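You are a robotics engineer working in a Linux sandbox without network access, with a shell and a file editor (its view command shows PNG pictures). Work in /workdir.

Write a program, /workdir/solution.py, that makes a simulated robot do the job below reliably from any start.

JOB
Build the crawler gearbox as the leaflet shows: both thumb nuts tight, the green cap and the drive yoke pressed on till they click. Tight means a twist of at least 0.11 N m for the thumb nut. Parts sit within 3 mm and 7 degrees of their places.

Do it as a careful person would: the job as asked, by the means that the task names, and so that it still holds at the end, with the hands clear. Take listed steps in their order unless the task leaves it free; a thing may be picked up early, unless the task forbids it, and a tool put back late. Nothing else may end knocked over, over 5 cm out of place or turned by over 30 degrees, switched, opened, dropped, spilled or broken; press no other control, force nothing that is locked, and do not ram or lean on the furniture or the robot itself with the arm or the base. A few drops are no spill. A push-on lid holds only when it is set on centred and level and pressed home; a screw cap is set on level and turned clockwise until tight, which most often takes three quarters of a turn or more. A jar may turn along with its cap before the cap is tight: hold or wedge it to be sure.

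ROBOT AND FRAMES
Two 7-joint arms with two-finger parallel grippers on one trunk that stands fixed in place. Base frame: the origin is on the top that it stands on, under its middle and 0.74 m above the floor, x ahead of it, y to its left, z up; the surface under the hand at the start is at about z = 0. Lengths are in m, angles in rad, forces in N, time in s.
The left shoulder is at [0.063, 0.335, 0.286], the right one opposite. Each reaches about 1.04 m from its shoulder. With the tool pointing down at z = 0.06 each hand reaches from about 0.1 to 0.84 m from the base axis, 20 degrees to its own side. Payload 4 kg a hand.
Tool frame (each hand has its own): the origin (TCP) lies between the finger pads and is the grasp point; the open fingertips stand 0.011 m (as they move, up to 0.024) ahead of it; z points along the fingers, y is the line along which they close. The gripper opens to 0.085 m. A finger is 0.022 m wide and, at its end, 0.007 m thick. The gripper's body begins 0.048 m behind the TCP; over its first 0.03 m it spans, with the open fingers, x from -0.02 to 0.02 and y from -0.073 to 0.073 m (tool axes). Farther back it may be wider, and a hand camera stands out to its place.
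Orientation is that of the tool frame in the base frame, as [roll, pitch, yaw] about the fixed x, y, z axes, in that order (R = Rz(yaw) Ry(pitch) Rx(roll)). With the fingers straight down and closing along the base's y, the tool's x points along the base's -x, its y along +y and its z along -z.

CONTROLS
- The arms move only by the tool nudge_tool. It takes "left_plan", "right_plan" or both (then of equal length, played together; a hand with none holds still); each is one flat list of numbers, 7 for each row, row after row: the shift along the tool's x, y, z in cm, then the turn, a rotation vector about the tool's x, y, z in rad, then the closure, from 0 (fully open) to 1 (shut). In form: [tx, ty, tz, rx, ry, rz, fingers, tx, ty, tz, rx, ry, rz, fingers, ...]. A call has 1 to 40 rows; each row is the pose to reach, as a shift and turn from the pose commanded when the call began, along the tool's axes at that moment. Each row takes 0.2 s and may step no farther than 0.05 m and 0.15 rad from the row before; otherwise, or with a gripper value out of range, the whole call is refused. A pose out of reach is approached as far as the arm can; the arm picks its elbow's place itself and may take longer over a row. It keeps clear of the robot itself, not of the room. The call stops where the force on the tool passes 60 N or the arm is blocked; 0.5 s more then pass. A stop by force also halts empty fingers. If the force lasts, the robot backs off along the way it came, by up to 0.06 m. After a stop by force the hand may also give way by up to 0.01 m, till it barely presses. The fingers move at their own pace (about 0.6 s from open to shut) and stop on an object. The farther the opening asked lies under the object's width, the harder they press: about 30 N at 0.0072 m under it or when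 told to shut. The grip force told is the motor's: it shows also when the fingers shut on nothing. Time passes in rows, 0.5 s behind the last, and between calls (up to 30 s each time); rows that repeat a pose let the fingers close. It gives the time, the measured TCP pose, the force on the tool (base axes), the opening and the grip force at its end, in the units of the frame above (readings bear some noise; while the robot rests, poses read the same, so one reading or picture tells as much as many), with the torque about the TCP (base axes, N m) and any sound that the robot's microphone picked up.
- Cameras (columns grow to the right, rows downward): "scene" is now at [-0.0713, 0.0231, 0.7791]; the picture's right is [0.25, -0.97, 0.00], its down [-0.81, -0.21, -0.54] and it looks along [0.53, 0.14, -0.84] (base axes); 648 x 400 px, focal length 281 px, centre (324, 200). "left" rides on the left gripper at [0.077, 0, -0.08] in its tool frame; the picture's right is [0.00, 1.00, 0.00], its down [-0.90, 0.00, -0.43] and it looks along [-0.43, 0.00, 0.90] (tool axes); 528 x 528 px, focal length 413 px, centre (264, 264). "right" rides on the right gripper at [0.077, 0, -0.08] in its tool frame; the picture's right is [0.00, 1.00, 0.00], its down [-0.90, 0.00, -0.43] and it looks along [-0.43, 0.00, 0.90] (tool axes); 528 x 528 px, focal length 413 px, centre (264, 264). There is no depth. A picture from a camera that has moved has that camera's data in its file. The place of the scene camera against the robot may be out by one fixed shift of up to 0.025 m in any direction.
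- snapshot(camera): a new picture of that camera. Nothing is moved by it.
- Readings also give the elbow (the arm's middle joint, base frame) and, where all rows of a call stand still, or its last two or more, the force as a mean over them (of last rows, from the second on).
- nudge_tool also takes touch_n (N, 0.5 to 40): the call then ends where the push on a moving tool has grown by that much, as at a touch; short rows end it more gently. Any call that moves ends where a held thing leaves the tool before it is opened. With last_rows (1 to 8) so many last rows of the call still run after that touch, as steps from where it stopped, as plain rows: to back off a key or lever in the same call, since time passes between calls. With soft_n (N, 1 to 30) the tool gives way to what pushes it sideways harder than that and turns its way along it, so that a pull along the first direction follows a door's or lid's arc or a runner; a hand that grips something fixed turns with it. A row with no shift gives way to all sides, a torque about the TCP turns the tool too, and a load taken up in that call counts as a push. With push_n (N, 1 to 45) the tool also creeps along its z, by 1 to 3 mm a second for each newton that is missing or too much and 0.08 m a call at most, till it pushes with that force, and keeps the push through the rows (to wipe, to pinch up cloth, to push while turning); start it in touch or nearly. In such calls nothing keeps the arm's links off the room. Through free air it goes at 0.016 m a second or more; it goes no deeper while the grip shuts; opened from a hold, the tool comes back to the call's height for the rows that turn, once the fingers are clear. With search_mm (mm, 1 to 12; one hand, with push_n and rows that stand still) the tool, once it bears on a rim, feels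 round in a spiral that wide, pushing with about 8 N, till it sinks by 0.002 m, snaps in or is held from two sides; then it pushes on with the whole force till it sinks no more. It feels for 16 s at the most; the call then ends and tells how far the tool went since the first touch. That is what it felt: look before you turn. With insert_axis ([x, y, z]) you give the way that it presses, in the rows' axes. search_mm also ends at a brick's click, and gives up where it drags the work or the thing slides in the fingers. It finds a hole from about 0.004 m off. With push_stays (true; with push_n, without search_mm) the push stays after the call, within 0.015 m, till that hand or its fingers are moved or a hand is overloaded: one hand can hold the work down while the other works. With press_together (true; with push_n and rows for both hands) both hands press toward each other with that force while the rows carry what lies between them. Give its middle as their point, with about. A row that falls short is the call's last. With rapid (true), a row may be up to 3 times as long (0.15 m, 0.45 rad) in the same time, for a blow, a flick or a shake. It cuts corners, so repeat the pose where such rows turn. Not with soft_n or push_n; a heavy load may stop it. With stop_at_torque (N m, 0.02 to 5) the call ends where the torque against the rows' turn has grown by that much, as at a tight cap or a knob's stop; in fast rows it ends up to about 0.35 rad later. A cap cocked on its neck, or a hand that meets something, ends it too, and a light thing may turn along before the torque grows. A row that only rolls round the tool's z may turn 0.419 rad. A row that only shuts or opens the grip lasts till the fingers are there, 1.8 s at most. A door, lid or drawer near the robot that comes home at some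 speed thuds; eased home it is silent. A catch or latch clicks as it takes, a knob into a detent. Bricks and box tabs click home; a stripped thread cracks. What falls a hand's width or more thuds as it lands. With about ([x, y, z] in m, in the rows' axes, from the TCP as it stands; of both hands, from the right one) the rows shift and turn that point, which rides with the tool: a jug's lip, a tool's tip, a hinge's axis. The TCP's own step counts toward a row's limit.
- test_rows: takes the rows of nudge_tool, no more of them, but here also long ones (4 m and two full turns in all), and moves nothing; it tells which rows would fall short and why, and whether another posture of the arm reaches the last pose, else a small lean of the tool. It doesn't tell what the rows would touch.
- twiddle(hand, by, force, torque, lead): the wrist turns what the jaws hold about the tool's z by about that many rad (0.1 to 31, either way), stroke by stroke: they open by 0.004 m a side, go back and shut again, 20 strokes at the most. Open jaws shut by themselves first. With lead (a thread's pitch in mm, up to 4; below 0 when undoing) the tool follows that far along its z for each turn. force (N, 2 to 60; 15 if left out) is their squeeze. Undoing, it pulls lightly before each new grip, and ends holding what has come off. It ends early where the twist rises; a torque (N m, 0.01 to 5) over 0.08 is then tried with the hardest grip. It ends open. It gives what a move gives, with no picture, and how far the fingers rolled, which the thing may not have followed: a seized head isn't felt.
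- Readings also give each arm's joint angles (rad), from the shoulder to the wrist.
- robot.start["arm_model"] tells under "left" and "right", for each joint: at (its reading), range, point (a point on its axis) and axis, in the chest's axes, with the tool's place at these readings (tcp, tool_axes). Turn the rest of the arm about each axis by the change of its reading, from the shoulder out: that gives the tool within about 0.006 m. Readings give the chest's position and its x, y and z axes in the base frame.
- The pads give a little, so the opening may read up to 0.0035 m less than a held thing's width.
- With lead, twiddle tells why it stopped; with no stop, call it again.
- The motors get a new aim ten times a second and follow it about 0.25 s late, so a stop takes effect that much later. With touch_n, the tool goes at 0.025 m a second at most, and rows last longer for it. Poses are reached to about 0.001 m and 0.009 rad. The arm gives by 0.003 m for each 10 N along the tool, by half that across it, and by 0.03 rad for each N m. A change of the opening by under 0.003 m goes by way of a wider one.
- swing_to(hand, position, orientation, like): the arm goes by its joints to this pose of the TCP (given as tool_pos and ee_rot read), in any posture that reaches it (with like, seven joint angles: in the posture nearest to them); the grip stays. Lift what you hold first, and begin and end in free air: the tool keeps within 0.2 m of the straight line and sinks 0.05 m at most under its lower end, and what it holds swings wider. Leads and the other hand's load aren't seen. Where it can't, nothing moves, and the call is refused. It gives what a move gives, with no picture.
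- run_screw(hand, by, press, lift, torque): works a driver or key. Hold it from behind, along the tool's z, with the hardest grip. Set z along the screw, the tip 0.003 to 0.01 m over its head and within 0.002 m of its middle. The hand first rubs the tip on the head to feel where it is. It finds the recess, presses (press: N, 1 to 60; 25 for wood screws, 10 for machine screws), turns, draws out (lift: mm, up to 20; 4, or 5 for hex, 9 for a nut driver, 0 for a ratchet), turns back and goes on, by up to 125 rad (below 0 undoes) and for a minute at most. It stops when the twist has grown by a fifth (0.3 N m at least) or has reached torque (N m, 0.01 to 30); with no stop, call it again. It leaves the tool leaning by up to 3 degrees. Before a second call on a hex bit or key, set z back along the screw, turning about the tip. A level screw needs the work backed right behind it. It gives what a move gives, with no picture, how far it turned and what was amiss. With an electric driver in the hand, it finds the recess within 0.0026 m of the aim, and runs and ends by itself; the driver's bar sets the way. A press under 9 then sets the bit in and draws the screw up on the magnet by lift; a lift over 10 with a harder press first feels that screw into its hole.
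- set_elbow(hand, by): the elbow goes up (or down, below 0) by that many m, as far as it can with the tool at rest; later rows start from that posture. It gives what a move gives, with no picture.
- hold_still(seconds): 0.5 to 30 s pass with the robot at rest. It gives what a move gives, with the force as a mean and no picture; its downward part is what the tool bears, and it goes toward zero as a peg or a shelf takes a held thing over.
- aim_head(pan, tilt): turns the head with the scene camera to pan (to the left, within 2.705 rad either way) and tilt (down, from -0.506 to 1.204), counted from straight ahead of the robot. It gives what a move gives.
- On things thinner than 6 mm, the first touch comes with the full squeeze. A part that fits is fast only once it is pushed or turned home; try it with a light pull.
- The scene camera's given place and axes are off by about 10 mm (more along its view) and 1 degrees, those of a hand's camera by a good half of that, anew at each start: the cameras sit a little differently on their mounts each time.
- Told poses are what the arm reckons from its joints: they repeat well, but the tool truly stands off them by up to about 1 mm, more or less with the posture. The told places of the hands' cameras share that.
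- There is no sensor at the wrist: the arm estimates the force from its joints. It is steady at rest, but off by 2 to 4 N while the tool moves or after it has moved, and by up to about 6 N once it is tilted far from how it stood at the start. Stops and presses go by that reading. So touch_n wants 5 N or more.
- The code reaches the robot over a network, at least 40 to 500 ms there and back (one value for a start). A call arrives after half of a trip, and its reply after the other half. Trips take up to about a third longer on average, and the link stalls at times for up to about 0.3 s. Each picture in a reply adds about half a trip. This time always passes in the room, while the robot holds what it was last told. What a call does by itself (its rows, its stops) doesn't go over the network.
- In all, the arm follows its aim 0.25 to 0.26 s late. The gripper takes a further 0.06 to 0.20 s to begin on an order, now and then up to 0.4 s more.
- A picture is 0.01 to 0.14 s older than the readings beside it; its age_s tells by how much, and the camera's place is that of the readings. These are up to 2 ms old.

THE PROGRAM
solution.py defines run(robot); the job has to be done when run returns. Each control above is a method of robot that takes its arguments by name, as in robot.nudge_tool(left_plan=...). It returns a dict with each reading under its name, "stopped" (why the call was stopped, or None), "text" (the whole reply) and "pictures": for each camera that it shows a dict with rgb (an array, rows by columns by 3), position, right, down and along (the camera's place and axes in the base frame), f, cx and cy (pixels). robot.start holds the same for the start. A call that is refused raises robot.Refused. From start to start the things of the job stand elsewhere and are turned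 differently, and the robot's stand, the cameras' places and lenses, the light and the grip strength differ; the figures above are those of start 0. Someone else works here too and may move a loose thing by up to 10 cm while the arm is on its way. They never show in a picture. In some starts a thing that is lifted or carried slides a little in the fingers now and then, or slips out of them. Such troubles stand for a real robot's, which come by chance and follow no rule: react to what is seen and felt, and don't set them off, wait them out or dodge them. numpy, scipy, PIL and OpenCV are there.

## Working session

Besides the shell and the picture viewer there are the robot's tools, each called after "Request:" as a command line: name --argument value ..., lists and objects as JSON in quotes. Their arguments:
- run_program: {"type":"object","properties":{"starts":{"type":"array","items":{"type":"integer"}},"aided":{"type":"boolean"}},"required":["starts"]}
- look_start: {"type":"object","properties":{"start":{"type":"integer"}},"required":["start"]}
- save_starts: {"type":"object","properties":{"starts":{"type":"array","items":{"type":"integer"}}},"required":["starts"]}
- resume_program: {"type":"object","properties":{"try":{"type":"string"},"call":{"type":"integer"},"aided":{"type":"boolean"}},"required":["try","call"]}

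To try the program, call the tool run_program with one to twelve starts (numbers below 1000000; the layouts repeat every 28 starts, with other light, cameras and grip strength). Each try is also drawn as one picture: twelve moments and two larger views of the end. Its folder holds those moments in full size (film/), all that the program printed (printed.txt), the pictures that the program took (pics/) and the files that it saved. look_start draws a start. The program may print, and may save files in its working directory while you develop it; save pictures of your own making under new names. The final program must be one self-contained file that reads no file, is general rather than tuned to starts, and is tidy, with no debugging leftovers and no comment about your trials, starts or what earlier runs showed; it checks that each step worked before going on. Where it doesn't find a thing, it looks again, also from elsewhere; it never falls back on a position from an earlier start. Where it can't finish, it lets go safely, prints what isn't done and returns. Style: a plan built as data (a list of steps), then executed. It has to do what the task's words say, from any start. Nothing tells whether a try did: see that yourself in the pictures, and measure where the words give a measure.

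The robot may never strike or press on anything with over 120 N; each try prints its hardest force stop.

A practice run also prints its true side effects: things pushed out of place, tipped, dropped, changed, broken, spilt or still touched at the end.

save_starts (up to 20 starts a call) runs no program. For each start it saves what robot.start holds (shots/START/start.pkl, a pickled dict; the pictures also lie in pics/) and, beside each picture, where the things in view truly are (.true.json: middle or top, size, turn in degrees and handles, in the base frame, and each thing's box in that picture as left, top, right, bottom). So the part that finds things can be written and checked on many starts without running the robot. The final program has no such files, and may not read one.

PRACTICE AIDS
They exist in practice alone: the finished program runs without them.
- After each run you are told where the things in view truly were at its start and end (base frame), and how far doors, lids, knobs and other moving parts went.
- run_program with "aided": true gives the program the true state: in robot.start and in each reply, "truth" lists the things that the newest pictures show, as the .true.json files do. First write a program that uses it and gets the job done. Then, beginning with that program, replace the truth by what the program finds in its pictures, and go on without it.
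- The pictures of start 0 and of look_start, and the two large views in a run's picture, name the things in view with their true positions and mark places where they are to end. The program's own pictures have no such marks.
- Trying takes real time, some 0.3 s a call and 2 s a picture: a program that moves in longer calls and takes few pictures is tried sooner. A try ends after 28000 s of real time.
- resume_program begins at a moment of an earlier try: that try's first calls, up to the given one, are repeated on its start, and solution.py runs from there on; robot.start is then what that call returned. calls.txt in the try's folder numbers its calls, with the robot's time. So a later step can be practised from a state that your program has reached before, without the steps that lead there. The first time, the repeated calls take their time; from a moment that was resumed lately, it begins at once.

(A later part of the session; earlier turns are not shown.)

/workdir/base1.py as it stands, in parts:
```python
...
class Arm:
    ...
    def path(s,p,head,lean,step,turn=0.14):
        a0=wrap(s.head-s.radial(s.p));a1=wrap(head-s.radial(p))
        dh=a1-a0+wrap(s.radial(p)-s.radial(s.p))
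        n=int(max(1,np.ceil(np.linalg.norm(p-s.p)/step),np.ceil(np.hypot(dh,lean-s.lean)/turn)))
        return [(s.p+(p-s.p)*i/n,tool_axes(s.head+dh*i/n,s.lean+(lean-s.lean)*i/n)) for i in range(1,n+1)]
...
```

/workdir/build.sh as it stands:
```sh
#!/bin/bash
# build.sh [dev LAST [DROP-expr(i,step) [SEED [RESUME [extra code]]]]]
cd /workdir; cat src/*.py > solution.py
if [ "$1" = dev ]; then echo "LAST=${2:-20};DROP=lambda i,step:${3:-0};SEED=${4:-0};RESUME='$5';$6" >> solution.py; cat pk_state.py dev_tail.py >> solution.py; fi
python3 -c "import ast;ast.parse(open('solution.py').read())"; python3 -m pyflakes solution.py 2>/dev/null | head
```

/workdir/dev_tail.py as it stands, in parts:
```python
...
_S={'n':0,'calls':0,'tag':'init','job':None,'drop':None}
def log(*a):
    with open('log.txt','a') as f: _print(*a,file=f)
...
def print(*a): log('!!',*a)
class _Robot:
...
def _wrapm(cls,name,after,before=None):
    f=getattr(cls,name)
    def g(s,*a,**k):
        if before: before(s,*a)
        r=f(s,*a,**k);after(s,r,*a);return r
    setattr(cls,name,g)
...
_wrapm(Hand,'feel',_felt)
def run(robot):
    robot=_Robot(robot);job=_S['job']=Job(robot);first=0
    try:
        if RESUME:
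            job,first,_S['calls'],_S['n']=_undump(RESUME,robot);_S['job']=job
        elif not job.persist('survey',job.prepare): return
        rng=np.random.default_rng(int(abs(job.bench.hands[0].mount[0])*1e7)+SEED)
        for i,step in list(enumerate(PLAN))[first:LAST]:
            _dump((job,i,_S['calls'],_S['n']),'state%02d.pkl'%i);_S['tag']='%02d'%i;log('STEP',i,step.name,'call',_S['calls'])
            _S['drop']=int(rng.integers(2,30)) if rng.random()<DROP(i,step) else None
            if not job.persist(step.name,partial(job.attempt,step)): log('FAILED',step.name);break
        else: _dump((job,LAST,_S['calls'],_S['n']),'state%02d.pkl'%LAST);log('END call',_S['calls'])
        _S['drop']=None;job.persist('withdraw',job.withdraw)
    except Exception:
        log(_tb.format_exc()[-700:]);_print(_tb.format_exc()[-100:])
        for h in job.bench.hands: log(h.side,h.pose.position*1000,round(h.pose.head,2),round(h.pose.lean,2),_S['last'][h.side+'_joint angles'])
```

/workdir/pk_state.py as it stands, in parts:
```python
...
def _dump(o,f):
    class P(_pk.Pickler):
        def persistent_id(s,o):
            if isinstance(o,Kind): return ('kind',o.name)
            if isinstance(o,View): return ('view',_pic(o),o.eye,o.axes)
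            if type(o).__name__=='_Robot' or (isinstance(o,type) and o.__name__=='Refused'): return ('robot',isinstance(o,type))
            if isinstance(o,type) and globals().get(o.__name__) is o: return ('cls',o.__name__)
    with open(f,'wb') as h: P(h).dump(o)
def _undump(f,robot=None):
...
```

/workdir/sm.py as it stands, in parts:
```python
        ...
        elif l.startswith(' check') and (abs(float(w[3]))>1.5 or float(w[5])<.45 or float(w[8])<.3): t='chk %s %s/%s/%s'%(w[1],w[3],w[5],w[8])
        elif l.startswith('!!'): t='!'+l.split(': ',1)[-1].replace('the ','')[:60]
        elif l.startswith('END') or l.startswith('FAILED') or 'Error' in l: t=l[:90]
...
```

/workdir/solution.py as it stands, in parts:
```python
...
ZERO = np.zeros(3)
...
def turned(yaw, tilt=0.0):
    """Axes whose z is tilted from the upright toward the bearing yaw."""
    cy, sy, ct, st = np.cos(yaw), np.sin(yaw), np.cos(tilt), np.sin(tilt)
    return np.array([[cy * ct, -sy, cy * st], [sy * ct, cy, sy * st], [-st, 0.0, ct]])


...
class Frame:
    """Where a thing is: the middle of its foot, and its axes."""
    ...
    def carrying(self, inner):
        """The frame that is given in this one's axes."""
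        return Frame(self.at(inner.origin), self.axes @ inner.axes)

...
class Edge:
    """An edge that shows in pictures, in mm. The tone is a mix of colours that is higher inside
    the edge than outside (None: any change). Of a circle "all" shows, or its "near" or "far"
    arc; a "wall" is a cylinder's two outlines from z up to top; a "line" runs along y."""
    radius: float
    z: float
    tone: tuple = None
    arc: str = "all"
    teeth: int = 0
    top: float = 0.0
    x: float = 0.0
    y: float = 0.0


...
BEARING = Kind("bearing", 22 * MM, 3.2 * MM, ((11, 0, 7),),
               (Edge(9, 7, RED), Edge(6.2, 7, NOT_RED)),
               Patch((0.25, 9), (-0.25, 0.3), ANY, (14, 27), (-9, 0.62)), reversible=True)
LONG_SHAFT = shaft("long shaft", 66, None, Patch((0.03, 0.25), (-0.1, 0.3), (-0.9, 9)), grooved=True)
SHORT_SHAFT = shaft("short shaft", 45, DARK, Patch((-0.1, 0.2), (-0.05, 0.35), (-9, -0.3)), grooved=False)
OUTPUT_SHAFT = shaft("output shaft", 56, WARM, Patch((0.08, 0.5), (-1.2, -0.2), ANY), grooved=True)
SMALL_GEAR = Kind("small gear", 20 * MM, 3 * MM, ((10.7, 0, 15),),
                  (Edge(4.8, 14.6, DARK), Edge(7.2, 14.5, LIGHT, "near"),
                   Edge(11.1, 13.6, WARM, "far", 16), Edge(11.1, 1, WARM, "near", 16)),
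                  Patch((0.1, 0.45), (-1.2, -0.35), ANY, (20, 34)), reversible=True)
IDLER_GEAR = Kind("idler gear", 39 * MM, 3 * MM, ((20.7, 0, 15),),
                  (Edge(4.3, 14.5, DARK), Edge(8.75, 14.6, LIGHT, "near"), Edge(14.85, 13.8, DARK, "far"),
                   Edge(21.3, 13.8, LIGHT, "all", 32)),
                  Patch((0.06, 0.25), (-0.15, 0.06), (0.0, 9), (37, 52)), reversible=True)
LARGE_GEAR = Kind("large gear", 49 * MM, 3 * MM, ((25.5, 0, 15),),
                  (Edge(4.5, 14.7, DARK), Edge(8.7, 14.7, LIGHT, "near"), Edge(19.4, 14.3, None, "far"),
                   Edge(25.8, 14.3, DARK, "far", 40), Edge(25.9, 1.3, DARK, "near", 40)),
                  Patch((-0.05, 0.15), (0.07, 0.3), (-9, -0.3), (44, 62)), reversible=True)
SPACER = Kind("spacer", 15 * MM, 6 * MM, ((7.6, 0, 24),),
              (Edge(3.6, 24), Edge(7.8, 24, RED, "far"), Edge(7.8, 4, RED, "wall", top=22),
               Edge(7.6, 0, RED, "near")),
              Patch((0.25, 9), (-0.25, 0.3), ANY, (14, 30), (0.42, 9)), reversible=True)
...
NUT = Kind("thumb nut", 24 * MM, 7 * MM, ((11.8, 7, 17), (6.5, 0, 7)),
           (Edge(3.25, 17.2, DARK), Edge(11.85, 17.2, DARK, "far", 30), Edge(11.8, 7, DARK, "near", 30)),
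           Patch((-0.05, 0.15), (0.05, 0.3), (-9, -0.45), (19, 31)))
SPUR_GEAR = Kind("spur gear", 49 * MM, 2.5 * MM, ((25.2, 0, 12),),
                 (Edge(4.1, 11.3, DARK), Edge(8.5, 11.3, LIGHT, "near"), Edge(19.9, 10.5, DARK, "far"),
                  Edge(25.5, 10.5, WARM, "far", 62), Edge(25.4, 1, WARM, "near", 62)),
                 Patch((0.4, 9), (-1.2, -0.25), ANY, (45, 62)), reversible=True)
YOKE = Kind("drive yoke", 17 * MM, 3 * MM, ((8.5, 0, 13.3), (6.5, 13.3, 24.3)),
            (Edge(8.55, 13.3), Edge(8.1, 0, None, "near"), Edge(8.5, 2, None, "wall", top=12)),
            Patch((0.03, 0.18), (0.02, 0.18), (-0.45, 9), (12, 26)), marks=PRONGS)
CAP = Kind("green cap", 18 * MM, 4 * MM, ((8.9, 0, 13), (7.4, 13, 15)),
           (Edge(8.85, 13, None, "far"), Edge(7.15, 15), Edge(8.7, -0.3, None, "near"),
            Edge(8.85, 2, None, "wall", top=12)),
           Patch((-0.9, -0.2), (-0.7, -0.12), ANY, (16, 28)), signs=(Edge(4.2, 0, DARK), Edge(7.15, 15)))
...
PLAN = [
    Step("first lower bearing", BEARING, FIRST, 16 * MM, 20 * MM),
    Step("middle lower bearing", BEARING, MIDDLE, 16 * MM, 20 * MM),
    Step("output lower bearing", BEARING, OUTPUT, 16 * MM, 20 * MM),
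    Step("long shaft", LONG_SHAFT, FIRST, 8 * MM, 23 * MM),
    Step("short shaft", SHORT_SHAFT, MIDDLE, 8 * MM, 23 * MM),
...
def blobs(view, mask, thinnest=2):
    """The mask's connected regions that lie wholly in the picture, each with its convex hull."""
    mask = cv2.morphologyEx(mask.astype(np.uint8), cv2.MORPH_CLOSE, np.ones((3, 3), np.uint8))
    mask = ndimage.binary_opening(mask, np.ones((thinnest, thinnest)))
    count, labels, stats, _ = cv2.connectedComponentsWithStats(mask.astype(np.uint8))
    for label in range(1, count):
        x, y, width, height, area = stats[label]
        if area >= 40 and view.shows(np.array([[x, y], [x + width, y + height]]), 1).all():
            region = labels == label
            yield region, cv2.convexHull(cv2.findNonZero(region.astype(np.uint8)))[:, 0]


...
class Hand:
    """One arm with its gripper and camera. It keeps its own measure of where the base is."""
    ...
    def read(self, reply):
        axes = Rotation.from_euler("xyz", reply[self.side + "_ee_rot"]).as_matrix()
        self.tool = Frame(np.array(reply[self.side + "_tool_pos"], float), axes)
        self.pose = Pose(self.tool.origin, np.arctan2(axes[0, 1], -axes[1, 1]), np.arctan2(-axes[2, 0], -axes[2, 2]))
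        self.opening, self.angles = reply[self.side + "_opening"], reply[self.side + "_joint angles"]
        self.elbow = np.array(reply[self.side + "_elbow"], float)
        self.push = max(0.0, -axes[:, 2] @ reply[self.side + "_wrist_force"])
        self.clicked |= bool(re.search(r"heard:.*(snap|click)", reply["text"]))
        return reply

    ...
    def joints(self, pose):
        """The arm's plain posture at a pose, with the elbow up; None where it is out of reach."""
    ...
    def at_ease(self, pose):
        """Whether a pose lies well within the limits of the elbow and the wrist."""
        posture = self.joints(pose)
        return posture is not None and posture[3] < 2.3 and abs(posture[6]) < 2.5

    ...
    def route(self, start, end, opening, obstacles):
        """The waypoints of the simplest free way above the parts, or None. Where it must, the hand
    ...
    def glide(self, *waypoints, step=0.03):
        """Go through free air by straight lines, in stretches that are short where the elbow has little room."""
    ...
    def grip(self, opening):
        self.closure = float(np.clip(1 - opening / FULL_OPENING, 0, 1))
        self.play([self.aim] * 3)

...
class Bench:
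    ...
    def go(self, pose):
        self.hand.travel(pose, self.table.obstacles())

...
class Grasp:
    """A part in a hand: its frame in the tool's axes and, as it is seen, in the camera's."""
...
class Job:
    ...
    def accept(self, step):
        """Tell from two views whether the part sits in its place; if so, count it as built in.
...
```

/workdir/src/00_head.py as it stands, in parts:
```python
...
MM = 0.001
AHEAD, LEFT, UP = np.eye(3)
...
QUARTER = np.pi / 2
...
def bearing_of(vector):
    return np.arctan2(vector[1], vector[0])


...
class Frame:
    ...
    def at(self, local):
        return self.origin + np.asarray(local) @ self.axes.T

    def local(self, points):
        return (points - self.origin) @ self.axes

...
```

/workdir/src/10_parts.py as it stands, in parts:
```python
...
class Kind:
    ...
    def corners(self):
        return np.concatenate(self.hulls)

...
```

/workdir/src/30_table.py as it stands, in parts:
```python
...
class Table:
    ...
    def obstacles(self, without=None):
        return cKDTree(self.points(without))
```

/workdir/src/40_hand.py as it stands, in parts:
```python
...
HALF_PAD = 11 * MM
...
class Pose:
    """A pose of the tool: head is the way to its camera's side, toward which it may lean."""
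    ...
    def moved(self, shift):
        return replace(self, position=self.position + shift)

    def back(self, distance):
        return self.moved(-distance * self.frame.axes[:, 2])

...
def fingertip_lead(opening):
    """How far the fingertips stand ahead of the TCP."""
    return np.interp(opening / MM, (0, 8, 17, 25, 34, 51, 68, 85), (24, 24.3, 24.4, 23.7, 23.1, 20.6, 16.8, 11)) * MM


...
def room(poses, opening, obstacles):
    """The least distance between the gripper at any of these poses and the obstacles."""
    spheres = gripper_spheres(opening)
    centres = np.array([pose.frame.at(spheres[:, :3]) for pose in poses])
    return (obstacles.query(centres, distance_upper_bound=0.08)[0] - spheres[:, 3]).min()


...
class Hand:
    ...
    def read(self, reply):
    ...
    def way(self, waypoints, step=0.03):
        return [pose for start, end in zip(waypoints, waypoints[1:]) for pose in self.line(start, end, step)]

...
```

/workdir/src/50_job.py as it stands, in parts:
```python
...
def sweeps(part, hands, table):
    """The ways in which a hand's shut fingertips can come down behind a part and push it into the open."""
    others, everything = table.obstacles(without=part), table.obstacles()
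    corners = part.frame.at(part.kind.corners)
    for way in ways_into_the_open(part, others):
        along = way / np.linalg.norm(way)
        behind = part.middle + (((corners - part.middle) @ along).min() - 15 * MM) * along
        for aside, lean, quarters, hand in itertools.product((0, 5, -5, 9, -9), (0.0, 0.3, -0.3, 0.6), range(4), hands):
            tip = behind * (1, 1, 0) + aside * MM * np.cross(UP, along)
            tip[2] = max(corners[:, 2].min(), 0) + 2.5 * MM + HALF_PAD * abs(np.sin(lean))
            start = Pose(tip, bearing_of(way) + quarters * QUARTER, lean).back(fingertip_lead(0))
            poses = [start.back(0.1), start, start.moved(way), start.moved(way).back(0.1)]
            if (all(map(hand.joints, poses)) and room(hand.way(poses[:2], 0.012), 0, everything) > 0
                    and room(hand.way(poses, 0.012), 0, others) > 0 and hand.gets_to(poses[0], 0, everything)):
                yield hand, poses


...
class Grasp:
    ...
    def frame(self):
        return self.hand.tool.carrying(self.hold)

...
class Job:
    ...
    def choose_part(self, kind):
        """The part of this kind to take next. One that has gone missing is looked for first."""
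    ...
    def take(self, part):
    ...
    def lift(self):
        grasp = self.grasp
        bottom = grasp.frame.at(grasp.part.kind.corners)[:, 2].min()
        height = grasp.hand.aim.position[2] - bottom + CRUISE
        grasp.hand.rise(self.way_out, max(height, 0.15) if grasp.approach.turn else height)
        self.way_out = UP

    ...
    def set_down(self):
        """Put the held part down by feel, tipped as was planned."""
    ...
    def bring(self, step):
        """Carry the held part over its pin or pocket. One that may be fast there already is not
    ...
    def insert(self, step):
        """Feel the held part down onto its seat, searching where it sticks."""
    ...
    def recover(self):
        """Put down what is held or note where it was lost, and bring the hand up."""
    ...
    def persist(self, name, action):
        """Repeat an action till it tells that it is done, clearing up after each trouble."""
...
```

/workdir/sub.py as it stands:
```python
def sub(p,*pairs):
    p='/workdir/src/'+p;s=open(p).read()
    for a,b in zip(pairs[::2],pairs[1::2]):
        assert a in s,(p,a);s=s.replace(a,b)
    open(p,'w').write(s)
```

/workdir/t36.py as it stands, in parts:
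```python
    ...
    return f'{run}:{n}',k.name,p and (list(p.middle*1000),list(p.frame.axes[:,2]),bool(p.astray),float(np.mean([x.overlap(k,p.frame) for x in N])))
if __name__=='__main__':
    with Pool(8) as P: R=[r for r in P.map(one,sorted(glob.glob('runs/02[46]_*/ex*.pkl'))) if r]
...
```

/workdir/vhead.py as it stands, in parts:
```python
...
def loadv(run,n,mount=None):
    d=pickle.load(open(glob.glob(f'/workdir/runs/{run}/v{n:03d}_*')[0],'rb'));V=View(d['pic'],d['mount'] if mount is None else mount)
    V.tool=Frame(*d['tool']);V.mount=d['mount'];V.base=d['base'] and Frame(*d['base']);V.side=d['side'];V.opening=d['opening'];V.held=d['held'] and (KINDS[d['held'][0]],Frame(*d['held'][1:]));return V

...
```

```bash
cd /workdir; cat > /tmp/d.py <<'EOF'
import sys;sys.path.insert(0,'/workdir');sys.argv=['x','026_start31:122']
exec(open('/workdir/t40.py').read())
others,everything=T.obstacles(part),T.obstacles();corners=part.frame.at(k.corners);way=B.axes@np.array([-.08,0,0]);along=way/.08
behind = part.middle + (((corners - part.middle) @ along).min() - 15 * MM) * along
print(B.origin,B.yaw,B.local(behind))
R=[]
for aside,lean,q,hand in itertools.product((0,5,9,13),(0,.3,-.3,.6,-.6),range(4),job.bench.hands):
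    tip = behind * (1, 1, 0) + aside * MM * np.cross(UP, along);tip[2] = max(corners[:, 2].min(), 0) + 2.5 * MM + HALF_PAD * abs(np.sin(lean))
    start = Pose(tip, bearing_of(way) + q * QUARTER, lean).back(fingertip_lead(0));poses = [start.back(0.1), start, start.moved(way), start.moved(way).back(0.1)]
    R.append((round(room(hand.way(poses,.012),0,others)*1000,1),round(room(hand.way(poses[:2],.012),0,everything)*1000,1),aside,lean,q,hand.side,all(map(hand.joints,poses))))
for r in sorted(R)[::-1][:14]: print(r)
EOF
python3 /tmp/d.py
```

```text
026_start31:122 bearing local [-66.61 -20.97  27.54] axis [-0.03  1.    0.  ] ways  [[-16.0, -58.0], [0.0, -60.0], [16.0, -58.0], [35.0, -61.0], [-80.0, -0.0], [-57.0, -57.0]]
   there is no room to take the bearing
7.6s
[ 0.23  0.01 -0.  ] -1.5712781132460902 [-0.04 -0.02  0.03]
(np.float64(2.6), np.float64(2.6), 13, 0, 3, 'right', True)
(np.float64(2.6), np.float64(2.6), 13, 0, 3, 'left', True)
(np.float64(2.6), np.float64(2.6), 13, 0, 1, 'right', True)
(np.float64(2.6), np.float64(2.6), 13, 0, 1, 'left', True)
(np.float64(-0.4), np.float64(-0.4), 9, 0, 3, 'right', True)
(np.float64(-0.4), np.float64(-0.4), 9, 0, 3, 'left', True)
(np.float64(-0.4), np.float64(-0.4), 9, 0, 1, 'right', True)
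(np.float64(-0.4), np.float64(-0.4), 9, 0, 1, 'left', True)
(np.float64(-1.3), np.float64(-1.3), 0, -0.3, 3, 'right', True)
(np.float64(-1.3), np.float64(-1.3), 0, -0.3, 3, 'left', False)
(np.float64(-2.2), np.float64(-2.0), 13, 0.3, 0, 'right', False)
(np.float64(-2.2), np.float64(-2.0), 13, 0.3, 0, 'left', False)
(np.float64(-2.2), np.float64(-2.0), 13, -0.3, 2, 'right', False)
(np.float64(-2.2), np.float64(-2.0), 13, -0.3, 2, 'left', False)
```

```bash
cd /workdir; cat > /tmp/e9.py <<'EOF'
from sub import sub
sub('50_job.py','(0, 5, -5, 9, -9)','(0, 5, -5, 10, -10)','0, others) > 0 and','0, others) > -1 * MM and')
sub('../dev_tail.py',
'''def run(robot):''','''_wrapm(Job,'sweep',lambda s,r,p:log(' !! swept to',p.middle*1000,s.tried[-1][0].side if s.tried else '','call',_S['calls']))
_fp=find_prongs
def find_prongs(views,frame):
    F=_fp(views,frame)
    if _S.get('skew'): F=Frame(F.origin,turned(F.yaw+_S.pop('skew')))
    log(' prongs %.2f'%F.yaw);return F
def zoo(job,rng):
    kinds=[YOKE,CAP,NUT,LONG_SHAFT,OUTPUT_SHAFT];rng.shuffle(kinds);rest=[BEARING,SPACER,SMALL_GEAR,NUT,IDLER_GEAR,SPUR_GEAR,SHORT_SHAFT,LARGE_GEAR,BEARING];rng.shuffle(rest)
    for i,kind in enumerate(kinds+rest):
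        if _S['last']['clock']>3000: break
        _dump((job,i,_S['calls'],_S['n']),'state%02d.pkl'%i);_S['tag']='%02d'%i;log('STEP',i,kind.name,'call',_S['calls'])
        def get():
            job.take(job.choose_part(kind))
            if not job.grasp.approach.direct: job.set_down();return False
            job.lift();return True
        def drop():
            if not job.grasp and not get(): return False
            g=job.grasp;h=g.hand;ob=job.table.obstacles();close=rng.random()<.5
            for _ in range(400):
                p=np.array([rng.uniform(.12,.42),rng.uniform(-.25,.25),0]);d=ob.query(p+.01*UP)[0]
                pose=Pose(ZERO,h.aim.head+rng.uniform(-1,1),rng.uniform(.55,.75));pose=pose.moved(p+(.03+kind.reach)*UP-pose.frame.carrying(g.hold).at(kind.height/2*UP));up=pose.moved(.07*UP)
                if (.005<d<.025 if close else d>.04) and h.at_ease(pose) and h.at_ease(up) and room([pose,up],.08,ob)>.01 and ob.query(pose.frame.carrying(g.hold).at(kind.skin))[0].min()>.008 and h.route(h.aim,up,h.opening,ob): break
            job.bench.go(up);h.glide(pose);log('  DROP',kind.name,g.frame.origin*1000);h.grip(kind.width+.015);job.recover();return True
        if not job.persist(kind.name,drop): log('FAILED get',kind.name);continue
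        if job.persist(kind.name,get): log('GOT',kind.name,'v%d'%_S['n']);job.persist('put',lambda:job.recover() or True)
        else: log('FAILED',kind.name);job.persist('put',lambda:job.recover() or True);job.lost_at=None
    log('END zoo call',_S['calls'])
def run(robot):''',
'''        for i,step in list(enumerate(PLAN))[first:LAST]:
''','''        if rng.random()<globals().get('ZOO',0): zoo(job,rng);job.persist('withdraw',job.withdraw);return
        if globals().get('SKEW'): _S['skew']=rng.uniform(.3,1.5)*rng.choice([-1,1])
        for i,step in list(enumerate(PLAN))[first:LAST]:
''')
sub('../sm.py',"        elif l.startswith('!!')","        elif l.startswith(' !! swept'): t='SWEPT'+z(l[12:])\n        elif l.startswith('GOT'): t=l\n        elif l.startswith('!!')")
EOF
python3 /tmp/e9.py; python3 t40.py 026_start31:122; ./build.sh dev 20 0 0 '' 'ZOO=0.65;SKEW=1;TRIES=12'
cat > lint.py <<'EOF'
# poor man's pyflakes: undefined globals, unused top-level names / imports / attributes, long lines
import ast,sys,builtins,re,symtable
src=open(sys.argv[1] if len(sys.argv)>1 else 'solution.py').read();T=ast.parse(src);st=symtable.symtable(src,'s','exec')
top={s.get_name() for s in st.get_symbols() if s.is_assigned() or s.is_imported() or s.is_namespace()}
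def walk(t):
    for s in t.get_symbols():
        if s.is_global() and s.is_referenced() and s.get_name() not in top and not hasattr(builtins,s.get_name()): print('undefined',s.get_name(),'in',t.get_name())
        if t.get_type()=='function' and s.is_local() and not s.is_referenced() and not s.is_parameter() and s.get_name()!='_' and len(re.findall(r'\b%s\b'%s.get_name(),src))<2: print('unused local',s.get_name(),t.get_name())
    for c in t.get_children(): walk(c)
walk(st)
names=top|{n.name for n in ast.walk(T) if isinstance(n,ast.FunctionDef)}|{n.attr for n in ast.walk(T) if isinstance(n,ast.Attribute) and isinstance(n.ctx,ast.Store)}
for n in sorted(names):
    if len(re.findall(r'\b%s\b'%n,src))<2 and n!='run' and not n.startswith('__'): print('unused',n)
if len(sys.argv)>1:
    for i,l in enumerate(src.split('\n')):
        if len(l)>120: print('long',i+1,len(l),l.strip()[:50])
EOF
python3 lint.py
```

```text
026_start31:122 bearing local [-66.61 -20.97  27.54] axis [-0.03  1.    0.  ] ways  [[-16.0, -58.0], [0.0, -60.0], [16.0, -58.0], [35.0, -61.0], [-80.0, -0.0], [-57.0, -57.0]]
   left h-1.57 l0.00 [-40.51 -30.96  43.04] [-80.    -0.04   0.  ]
   right h-1.57 l0.00 [-40.51 -30.96  43.04] [-80.    -0.04   0.  ]
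   left h1.57 l0.00 [-40.51 -30.96  43.04] [-80.    -0.04   0.  ]
   there is no room to take the bearing
5.3s
unused _os
unused _time
unused persistent_id
unused persistent_load
```

```bash
cd /workdir; cat > mock.py <<'EOF'
# offline smoke test of the built dev solution.py with an ideal kinematic robot
import os,sys,glob,pickle,numpy as np
os.chdir('/workdir');src=open('solution.py').read();os.makedirs('/tmp/mock',exist_ok=True);os.chdir('/tmp/mock');open('log.txt','w')
exec(compile(src,'solution.py','exec'))
class Fake:
    class Refused(Exception): pass
    def __init__(s): s.start=pickle.load(open('/workdir/shots/0/start.pkl','rb'));s.r=dict(s.start);s.width=0;s.pics=[];s.r['text']='';s.r['stopped']=None;s.job=None
    def put(s,side,F):
        s.r[side+'_tool_pos']=list(F.origin);s.r[side+'_ee_rot']=list(Rotation.from_matrix(F.axes).as_euler('xyz'));h=[h for h in s.job.bench.hands if h.side==side][0]
        s.r[side+'_joint angles']=h.joints(Pose(F.origin,np.arctan2(F.axes[0,1],-F.axes[1,1]),np.arctan2(-F.axes[2,0],-F.axes[2,2]))) or [0]*7;s.r[side+'_elbow']=h.shoulder+(0,0,.4);s.r['clock']+=1
    def nudge_tool(s,left_plan=None,right_plan=None,**o):
        side='left' if left_plan else 'right';a=np.array(left_plan or right_plan).reshape(-1,7);assert len(a)<=40,len(a)
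        assert np.linalg.norm(np.diff(a[:,:3],axis=0,prepend=0),axis=1).max()<5.01
        F=Frame(np.array(s.r[side+'_tool_pos']),Rotation.from_euler('xyz',s.r[side+'_ee_rot']).as_matrix()).carrying(Frame(a[-1,:3]/100,Rotation.from_rotvec(a[-1,3:6]).as_matrix()))
        s.put(side,F);s.r[side+'_opening']=max(s.width,.0851*(1-a[-1,6]));return dict(s.r)
    def swing_to(s,hand,position,orientation,like): s.put(hand,Frame(np.array(position),Rotation.from_euler('xyz',orientation).as_matrix()));return dict(s.r)
    def set_elbow(s,**k): return dict(s.r)
    def snapshot(s,camera): return dict(s.r,pictures={camera:s.pics.pop(0) if s.pics else s.start['pictures'][camera]},text='')
def load(run,step):
    f=Fake();R=_Robot(f);job=_undump(f'/workdir/runs/{run}/state{step:02d}.pkl',R)[0];_S['job']=f.job=job;_S['last']=f.r
    if not hasattr(job.table,'plate'): job.table.plate=np.zeros((0,3))
    for h in job.bench.hands: h.elbow_limit=.035;f.put(h.side,h.aim.frame)
    return f,job
pic=lambda run,n:pickle.load(open(glob.glob(f'/workdir/runs/{run}/v{n:03d}_*')[0],'rb'))['pic']
if __name__=='__main__':
    f,job=load('026_start38',4);part=_undump('/workdir/runs/026_start38/ex070.pkl')['part'];job.table.loose.append(part)
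    try: job.take(part)
    except Trouble as e: log('trouble',e)
    job.recover()
    f,job=load('026_start34',1);part=_undump('/workdir/runs/026_start34/ex043.pkl')['part'];job.table.loose.append(part);f.width=.007;job.take(part);job.set_down()
    f,job=load('026_start37',18);ns=sorted(int(x.split('/v')[-1][:3]) for x in glob.glob('/workdir/runs/026_start37/v*_18.pkl'));f.pics=[pic('026_start37',n) for n in ns[-2:]]
    job.table.loose=[p for p in job.table.loose if p.kind is not YOKE]
    cal=pickle.load(open(glob.glob(f'/workdir/runs/026_start37/v{ns[-1]:03d}_*')[0],'rb'))['side'];job.bench.hand=[h for h in job.bench.hands if h.side==cal][0]
    log(job.accept(PLAN[18]));job.locate=lambda p,a:a;f.width=.017;Grasp.watch=lambda s:None;job.take(job.choose_part(YOKE));h=job.grasp.hand;log(h.aim);job.bring(PLAN[18]);log(h.aim,job.grasp.frame.yaw,h.base.yaw);job.insert(PLAN[18])
    f,job=load('026_start37',0);job.locate=lambda p,a:a;t=Job.take
    def take(s,p): f.width=p.kind.width;t(s,p)
    Job.take=take;g=Hand.grip
    def grip(s,o): g(s,o)
    f.r['clock']=2900;zoo(job,np.random.default_rng(0))
    _print(open('log.txt').read()[:3500])
EOF
time python3 mock.py 2>&1 | cut -c1-200 | tail -50
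```

```text
solution.py:1926: DeprecationWarning: Pickle, copy, and deepcopy support will be removed from itertools in Python 3.14.
  return U(open(f,'rb')).load()
Traceback (most recent call last):
  File "/workdir/mock.py", line 30, in <module>
    f,job=load('026_start34',1);part=_undump('/workdir/runs/026_start34/ex043.pkl')['part'];job.table.loose.append(part);f.width=.007;job.take(part);job.set_down()
          ~~~~^^^^^^^^^^^^^^^^^
  File "/workdir/mock.py", line 20, in load
    f=Fake();R=_Robot(f);job=_undump(f'/workdir/runs/{run}/state{step:02d}.pkl',R)[0];_S['job']=f.job=job;_S['last']=f.r
                             ~~~~~~~^^^^^^^^^^^^^^^^^^^^^^^^^^^^^^^^^^^^^^^^^^^^^^
  File "solution.py", line 1926, in _undump
    return U(open(f,'rb')).load()
             ~~~~^^^^^^^^
FileNotFoundError: [Errno 2] No such file or directory: '/workdir/runs/026_start34/state01.pkl'
real	0m5.323s
user	0m5.449s
sys	0m0.072s
```

```bash
cd /workdir; sed -i "s/load('026_start34',1)/load('026_start34',0)/" mock.py; time python3 mock.py 2>&1 | cut -c1-200 | tail -50
```

```text
solution.py:1926: DeprecationWarning: Pickle, copy, and deepcopy support will be removed from itertools in Python 3.14.
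  return U(open(f,'rb')).load()
solution.py:1918: DeprecationWarning: Pickle, copy, and deepcopy support will be removed from itertools in Python 3.14.
  with open(f,'wb') as h: P(h).dump(o)
Traceback (most recent call last):
  File "/workdir/mock.py", line 39, in <module>
    f.r['clock']=2900;zoo(job,np.random.default_rng(0))
                      ~~~^^^^^^^^^^^^^^^^^^^^^^^^^^^^^^
  File "solution.py", line 2005, in zoo
    _dump((job,i,_S['calls'],_S['n']),'state%02d.pkl'%i);_S['tag']='%02d'%i;log('STEP',i,kind.name,'call',_S['calls'])
    ~~~~~^^^^^^^^^^^^^^^^^^^^^^^^^^^^^^^^^^^^^^^^^^^^^^^
  File "solution.py", line 1918, in _dump
    with open(f,'wb') as h: P(h).dump(o)
                            ~~~~~~~~~^^^
_pickle.PicklingError: Can't pickle <function <lambda> at 0x7fd40239c9a0>: attribute lookup <lambda> on __main__ failed
real	0m8.383s
user	0m8.425s
sys	0m0.144s
```

```bash
cd /workdir; sed -i "s/f,job=load('026_start37',0);job.locate=lambda p,a:a;/f,job=load('026_start37',0);Job.locate=lambda s,p,a:a;/" mock.py; time python3 -W ignore mock.py 2>&1 | cut -c1-200 | tail -50
```

```text
  #1 nudge_tool {} t3 [256.4 -89.9 140. ] F [0.0, 0.0, 0.0] M [0.0, 0.0, 0.0] w85.1 
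  #2 nudge_tool {} t4 [256.4 -89.9 140. ] F [0.0, 0.0, 0.0] M [0.0, 0.0, 0.0] w85.1 
  #3 nudge_tool {} t5 [256.4 -89.9 140. ] F [0.0, 0.0, 0.0] M [0.0, 0.0, 0.0] w85.1 
  #4 swing_to {} t6 [256.4 -89.9 140. ] F [0.0, 0.0, 0.0] M [0.0, 0.0, 0.0] w85.1 
  #5 nudge_tool {} t7 [256.4 -89.9 197.8] F [0.0, 0.0, 0.0] M [0.0, 0.0, 0.0] w85.1 
  #6 nudge_tool {} t8 [256.4 -89.9 255.6] F [0.0, 0.0, 0.0] M [0.0, 0.0, 0.0] w85.1 
  #7 nudge_tool {} t9 [256.4 -89.9 313.3] F [0.0, 0.0, 0.0] M [0.0, 0.0, 0.0] w85.1 
  #8 nudge_tool {} t10 [256.4 -89.9 371.1] F [0.0, 0.0, 0.0] M [0.0, 0.0, 0.0] w85.1 
  #9 nudge_tool {} t11 [256.4 -89.9 400. ] F [0.0, 0.0, 0.0] M [0.0, 0.0, 0.0] w85.1 
  #10 swing_to {} t12 [500. 330. 600.] F [0.0, 0.0, 0.0] M [0.0, 0.0, 0.0] w85.1 
  #11 nudge_tool {} t13 [ 500. -330.  600.] F [0.0, 0.0, 0.0] M [0.0, 0.0, 0.0] w0.0 
  #12 nudge_tool {} t14 [ 500. -330.  600.] F [0.0, 0.0, 0.0] M [0.0, 0.0, 0.0] w0.0 
  #13 swing_to {} t15 [330.  -71.8 400. ] F [0.0, 0.0, 0.0] M [0.0, 0.0, 0.0] w0.0 
  #14 nudge_tool {} t16 [330.  -71.8 344.8] F [0.0, 0.0, 0.0] M [0.0, 0.0, 0.0] w0.0 
  #15 nudge_tool {} t17 [330.  -71.8 289.7] F [0.0, 0.0, 0.0] M [0.0, 0.0, 0.0] w0.0 
  #16 nudge_tool {} t18 [330.  -71.8 234.5] F [0.0, 0.0, 0.0] M [0.0, 0.0, 0.0] w0.0 
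  #17 nudge_tool {} t19 [330.  -71.8 179.4] F [0.0, 0.0, 0.0] M [0.0, 0.0, 0.0] w0.0 
  #18 nudge_tool {} t20 [330.  -71.8 124.2] F [0.0, 0.0, 0.0] M [0.0, 0.0, 0.0] w0.0 
  #19 nudge_tool {} t21 [330.2 -71.8 124.2] F [0.0, 0.0, 0.0] M [0.0, 0.0, 0.0] w0.0 
  #20 nudge_tool {} t22 [330.5 -71.8 124.2] F [0.0, 0.0, 0.0] M [0.0, 0.0, 0.0] w0.0 
  #21 nudge_tool {} t23 [330.7 -71.8 124.2] F [0.0, 0.0, 0.0] M [0.0, 0.0, 0.0] w0.0 
  #22 nudge_tool {} t24 [331.  -71.8 124.2] F [0.0, 0.0, 0.0] M [0.0, 0.0, 0.0] w0.0 
  #23 nudge_tool {} t25 [331.2 -71.8 124.2] F [0.0, 0.0, 0.0] M [0.0, 0.0, 0.0] w0.0 
  #24 nudge_tool {} t26 [331.5 -71.8 124.2] F [0.0, 0.0, 0.0] M [0.0, 0.0, 0.0] w0.0 
  #25 nudge_tool {} t27 [331.7 -71.8 124.2] F [0.0, 0.0, 0.0] M [0.0, 0.0, 0.0] w0.0 
  #26 nudge_tool {} t28 [332.  -71.8 124.2] F [0.0, 0.0, 0.0] M [0.0, 0.0, 0.0] w0.0 
  #27 nudge_tool {} t29 [332.2 -71.8 124.2] F [0.0, 0.0, 0.0] M [0.0, 0.0, 0.0] w0.0 
  #28 nudge_tool {} t30 [332.5 -71.8 124.2] F [0.0, 0.0, 0.0] M [0.0, 0.0, 0.0] w0.0 
  #29 nudge_tool {} t31 [332.7 -71.8 124.2] F [0.0, 0.0, 0.0] M [0.0, 0.0, 0.0] w0.0 
  #30 nudge_tool {} t32 [333.  -71.8 124.2] F [0.0, 0.0, 0.0] M [0.0, 0.0, 0.0] w0.0 
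  #31 nudge_tool {} t33 [333.1 -71.8 124.2] F [0.0, 0.0, 0.0] M [0.0, 0.0, 0.0] w0.0 
  #32 swing_to {} t34 [333.1 -71.8 124.2] F [0.0, 0.0, 0.0] M [0.0, 0.0, 0.0] w0.0 
  #33 nudge_tool {} t35 [333.1 -58.   79.6] F [0.0, 0.0, 0.0] M [0.0, 0.0, 0.0] w0.0 
  #34 nudge_tool {} t36 [333.1 -51.1  57.3] F [0.0, 0.0, 0.0] M [0.0, 0.0, 0.0] w0.0 
  #35 nudge_tool {'touch_n': 6.0} t37 [333.1 -42.3  28.7] F [0.0, 0.0, 0.0] M [0.0, 0.0, 0.0] w0.0 
  #36 nudge_tool {'touch_n': 6.0} t38 [ 333.1 -202.3   28.7] F [0.0, 0.0, 0.0] M [0.0, 0.0, 0.0] w0.0 
 !! swept to [ 333.1 -230.3    4. ] right call 36
trouble there is no room to take the short shaft
  #37 nudge_tool {} t39 [ 333.1 -202.3   28.7] F [0.0, 0.0, 0.0] M [0.0, 0.0, 0.0] w0.0 
  #38 nudge_tool {} t40 [ 333.1 -208.2   47.8] F [0.0, 0.0, 0.0] M [0.0, 0.0, 0.0] w0.0 
  #39 nudge_tool {} t41 [ 333.1 -223.1   95.9] F [0.0, 0.0, 0.0] M [0.0, 0.0, 0.0] w0.0 
  #40 nudge_tool {} t42 
real	0m11.219s
user	0m11.433s
sys	0m0.241s
```

```bash
cd /workdir; sed -i "s/_print(open('log.txt').read()\[:3500\])/_print(''.join(l for l in open('log.txt') if not l.startswith('  #'))[:3000])/" mock.py; python3 -W ignore mock.py 2>&1 | cut -c1-160 | tail -32
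```

```text
 !! swept to [ 333.1 -230.3    4. ] right call 36
trouble there is no room to take the short shaft
 approach bearing [119.6 -16.9  11. ] right head -0.05 lean 0.00 turn 0.00 slack 12 END aside5 call 40
   foot [-159.3  -12.5    7. ] left 0.0
 set_down [220.  119.8  31.3] head -0.05 lean 0.00
 prongs -4.09
 check v2 dz 0.2 share 0.64 False col 0.76
False
 approach drive yoke [227.4 -81.   53.2] left head -1.47 lean 0.00 turn 0.00 slack 12 call 106
Pose(position=array([ 0.2, -0.1,  0.1]), head=np.float64(-1.468901144982758), lean=0.0)
Pose(position=array([ 0.2, -0.1,  0.1]), head=np.float64(-2.093022221956766), lean=np.float64(0.0)) -4.711016099948259 -1.5694234463584666
STEP 0 thumb nut call 117
 approach thumb nut [ 63.5 201.9   0. ] right head -0.26 lean 0.25 turn 0.00 slack 12 call 117
   foot [-237.8  -57.1   -4. ] left 0.0
 set_down [169.8 195.1  27.3] head -0.26 lean 0.25
 approach thumb nut [170. 195.   0.] right head 1.57 lean 0.00 turn 0.00 slack 12 call 147
  DROP thumb nut [188.  185.1  37.6]
 seek thumb nut [191.8 188.2  44.5] v2
 examined v7 [191.8 188.2  12. ] None
 examined v14 [391.3 258.1  12. ] None
 approach thumb nut [240.9 282.    0. ] right head 1.57 lean 0.00 turn 0.00 slack 12 call 428
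GOT thumb nut v18
   foot [-267.8   17.9   -4. ] left 0.0
 set_down [245.  225.   30.8] head 1.57 lean 0.00
END zoo call 452
```

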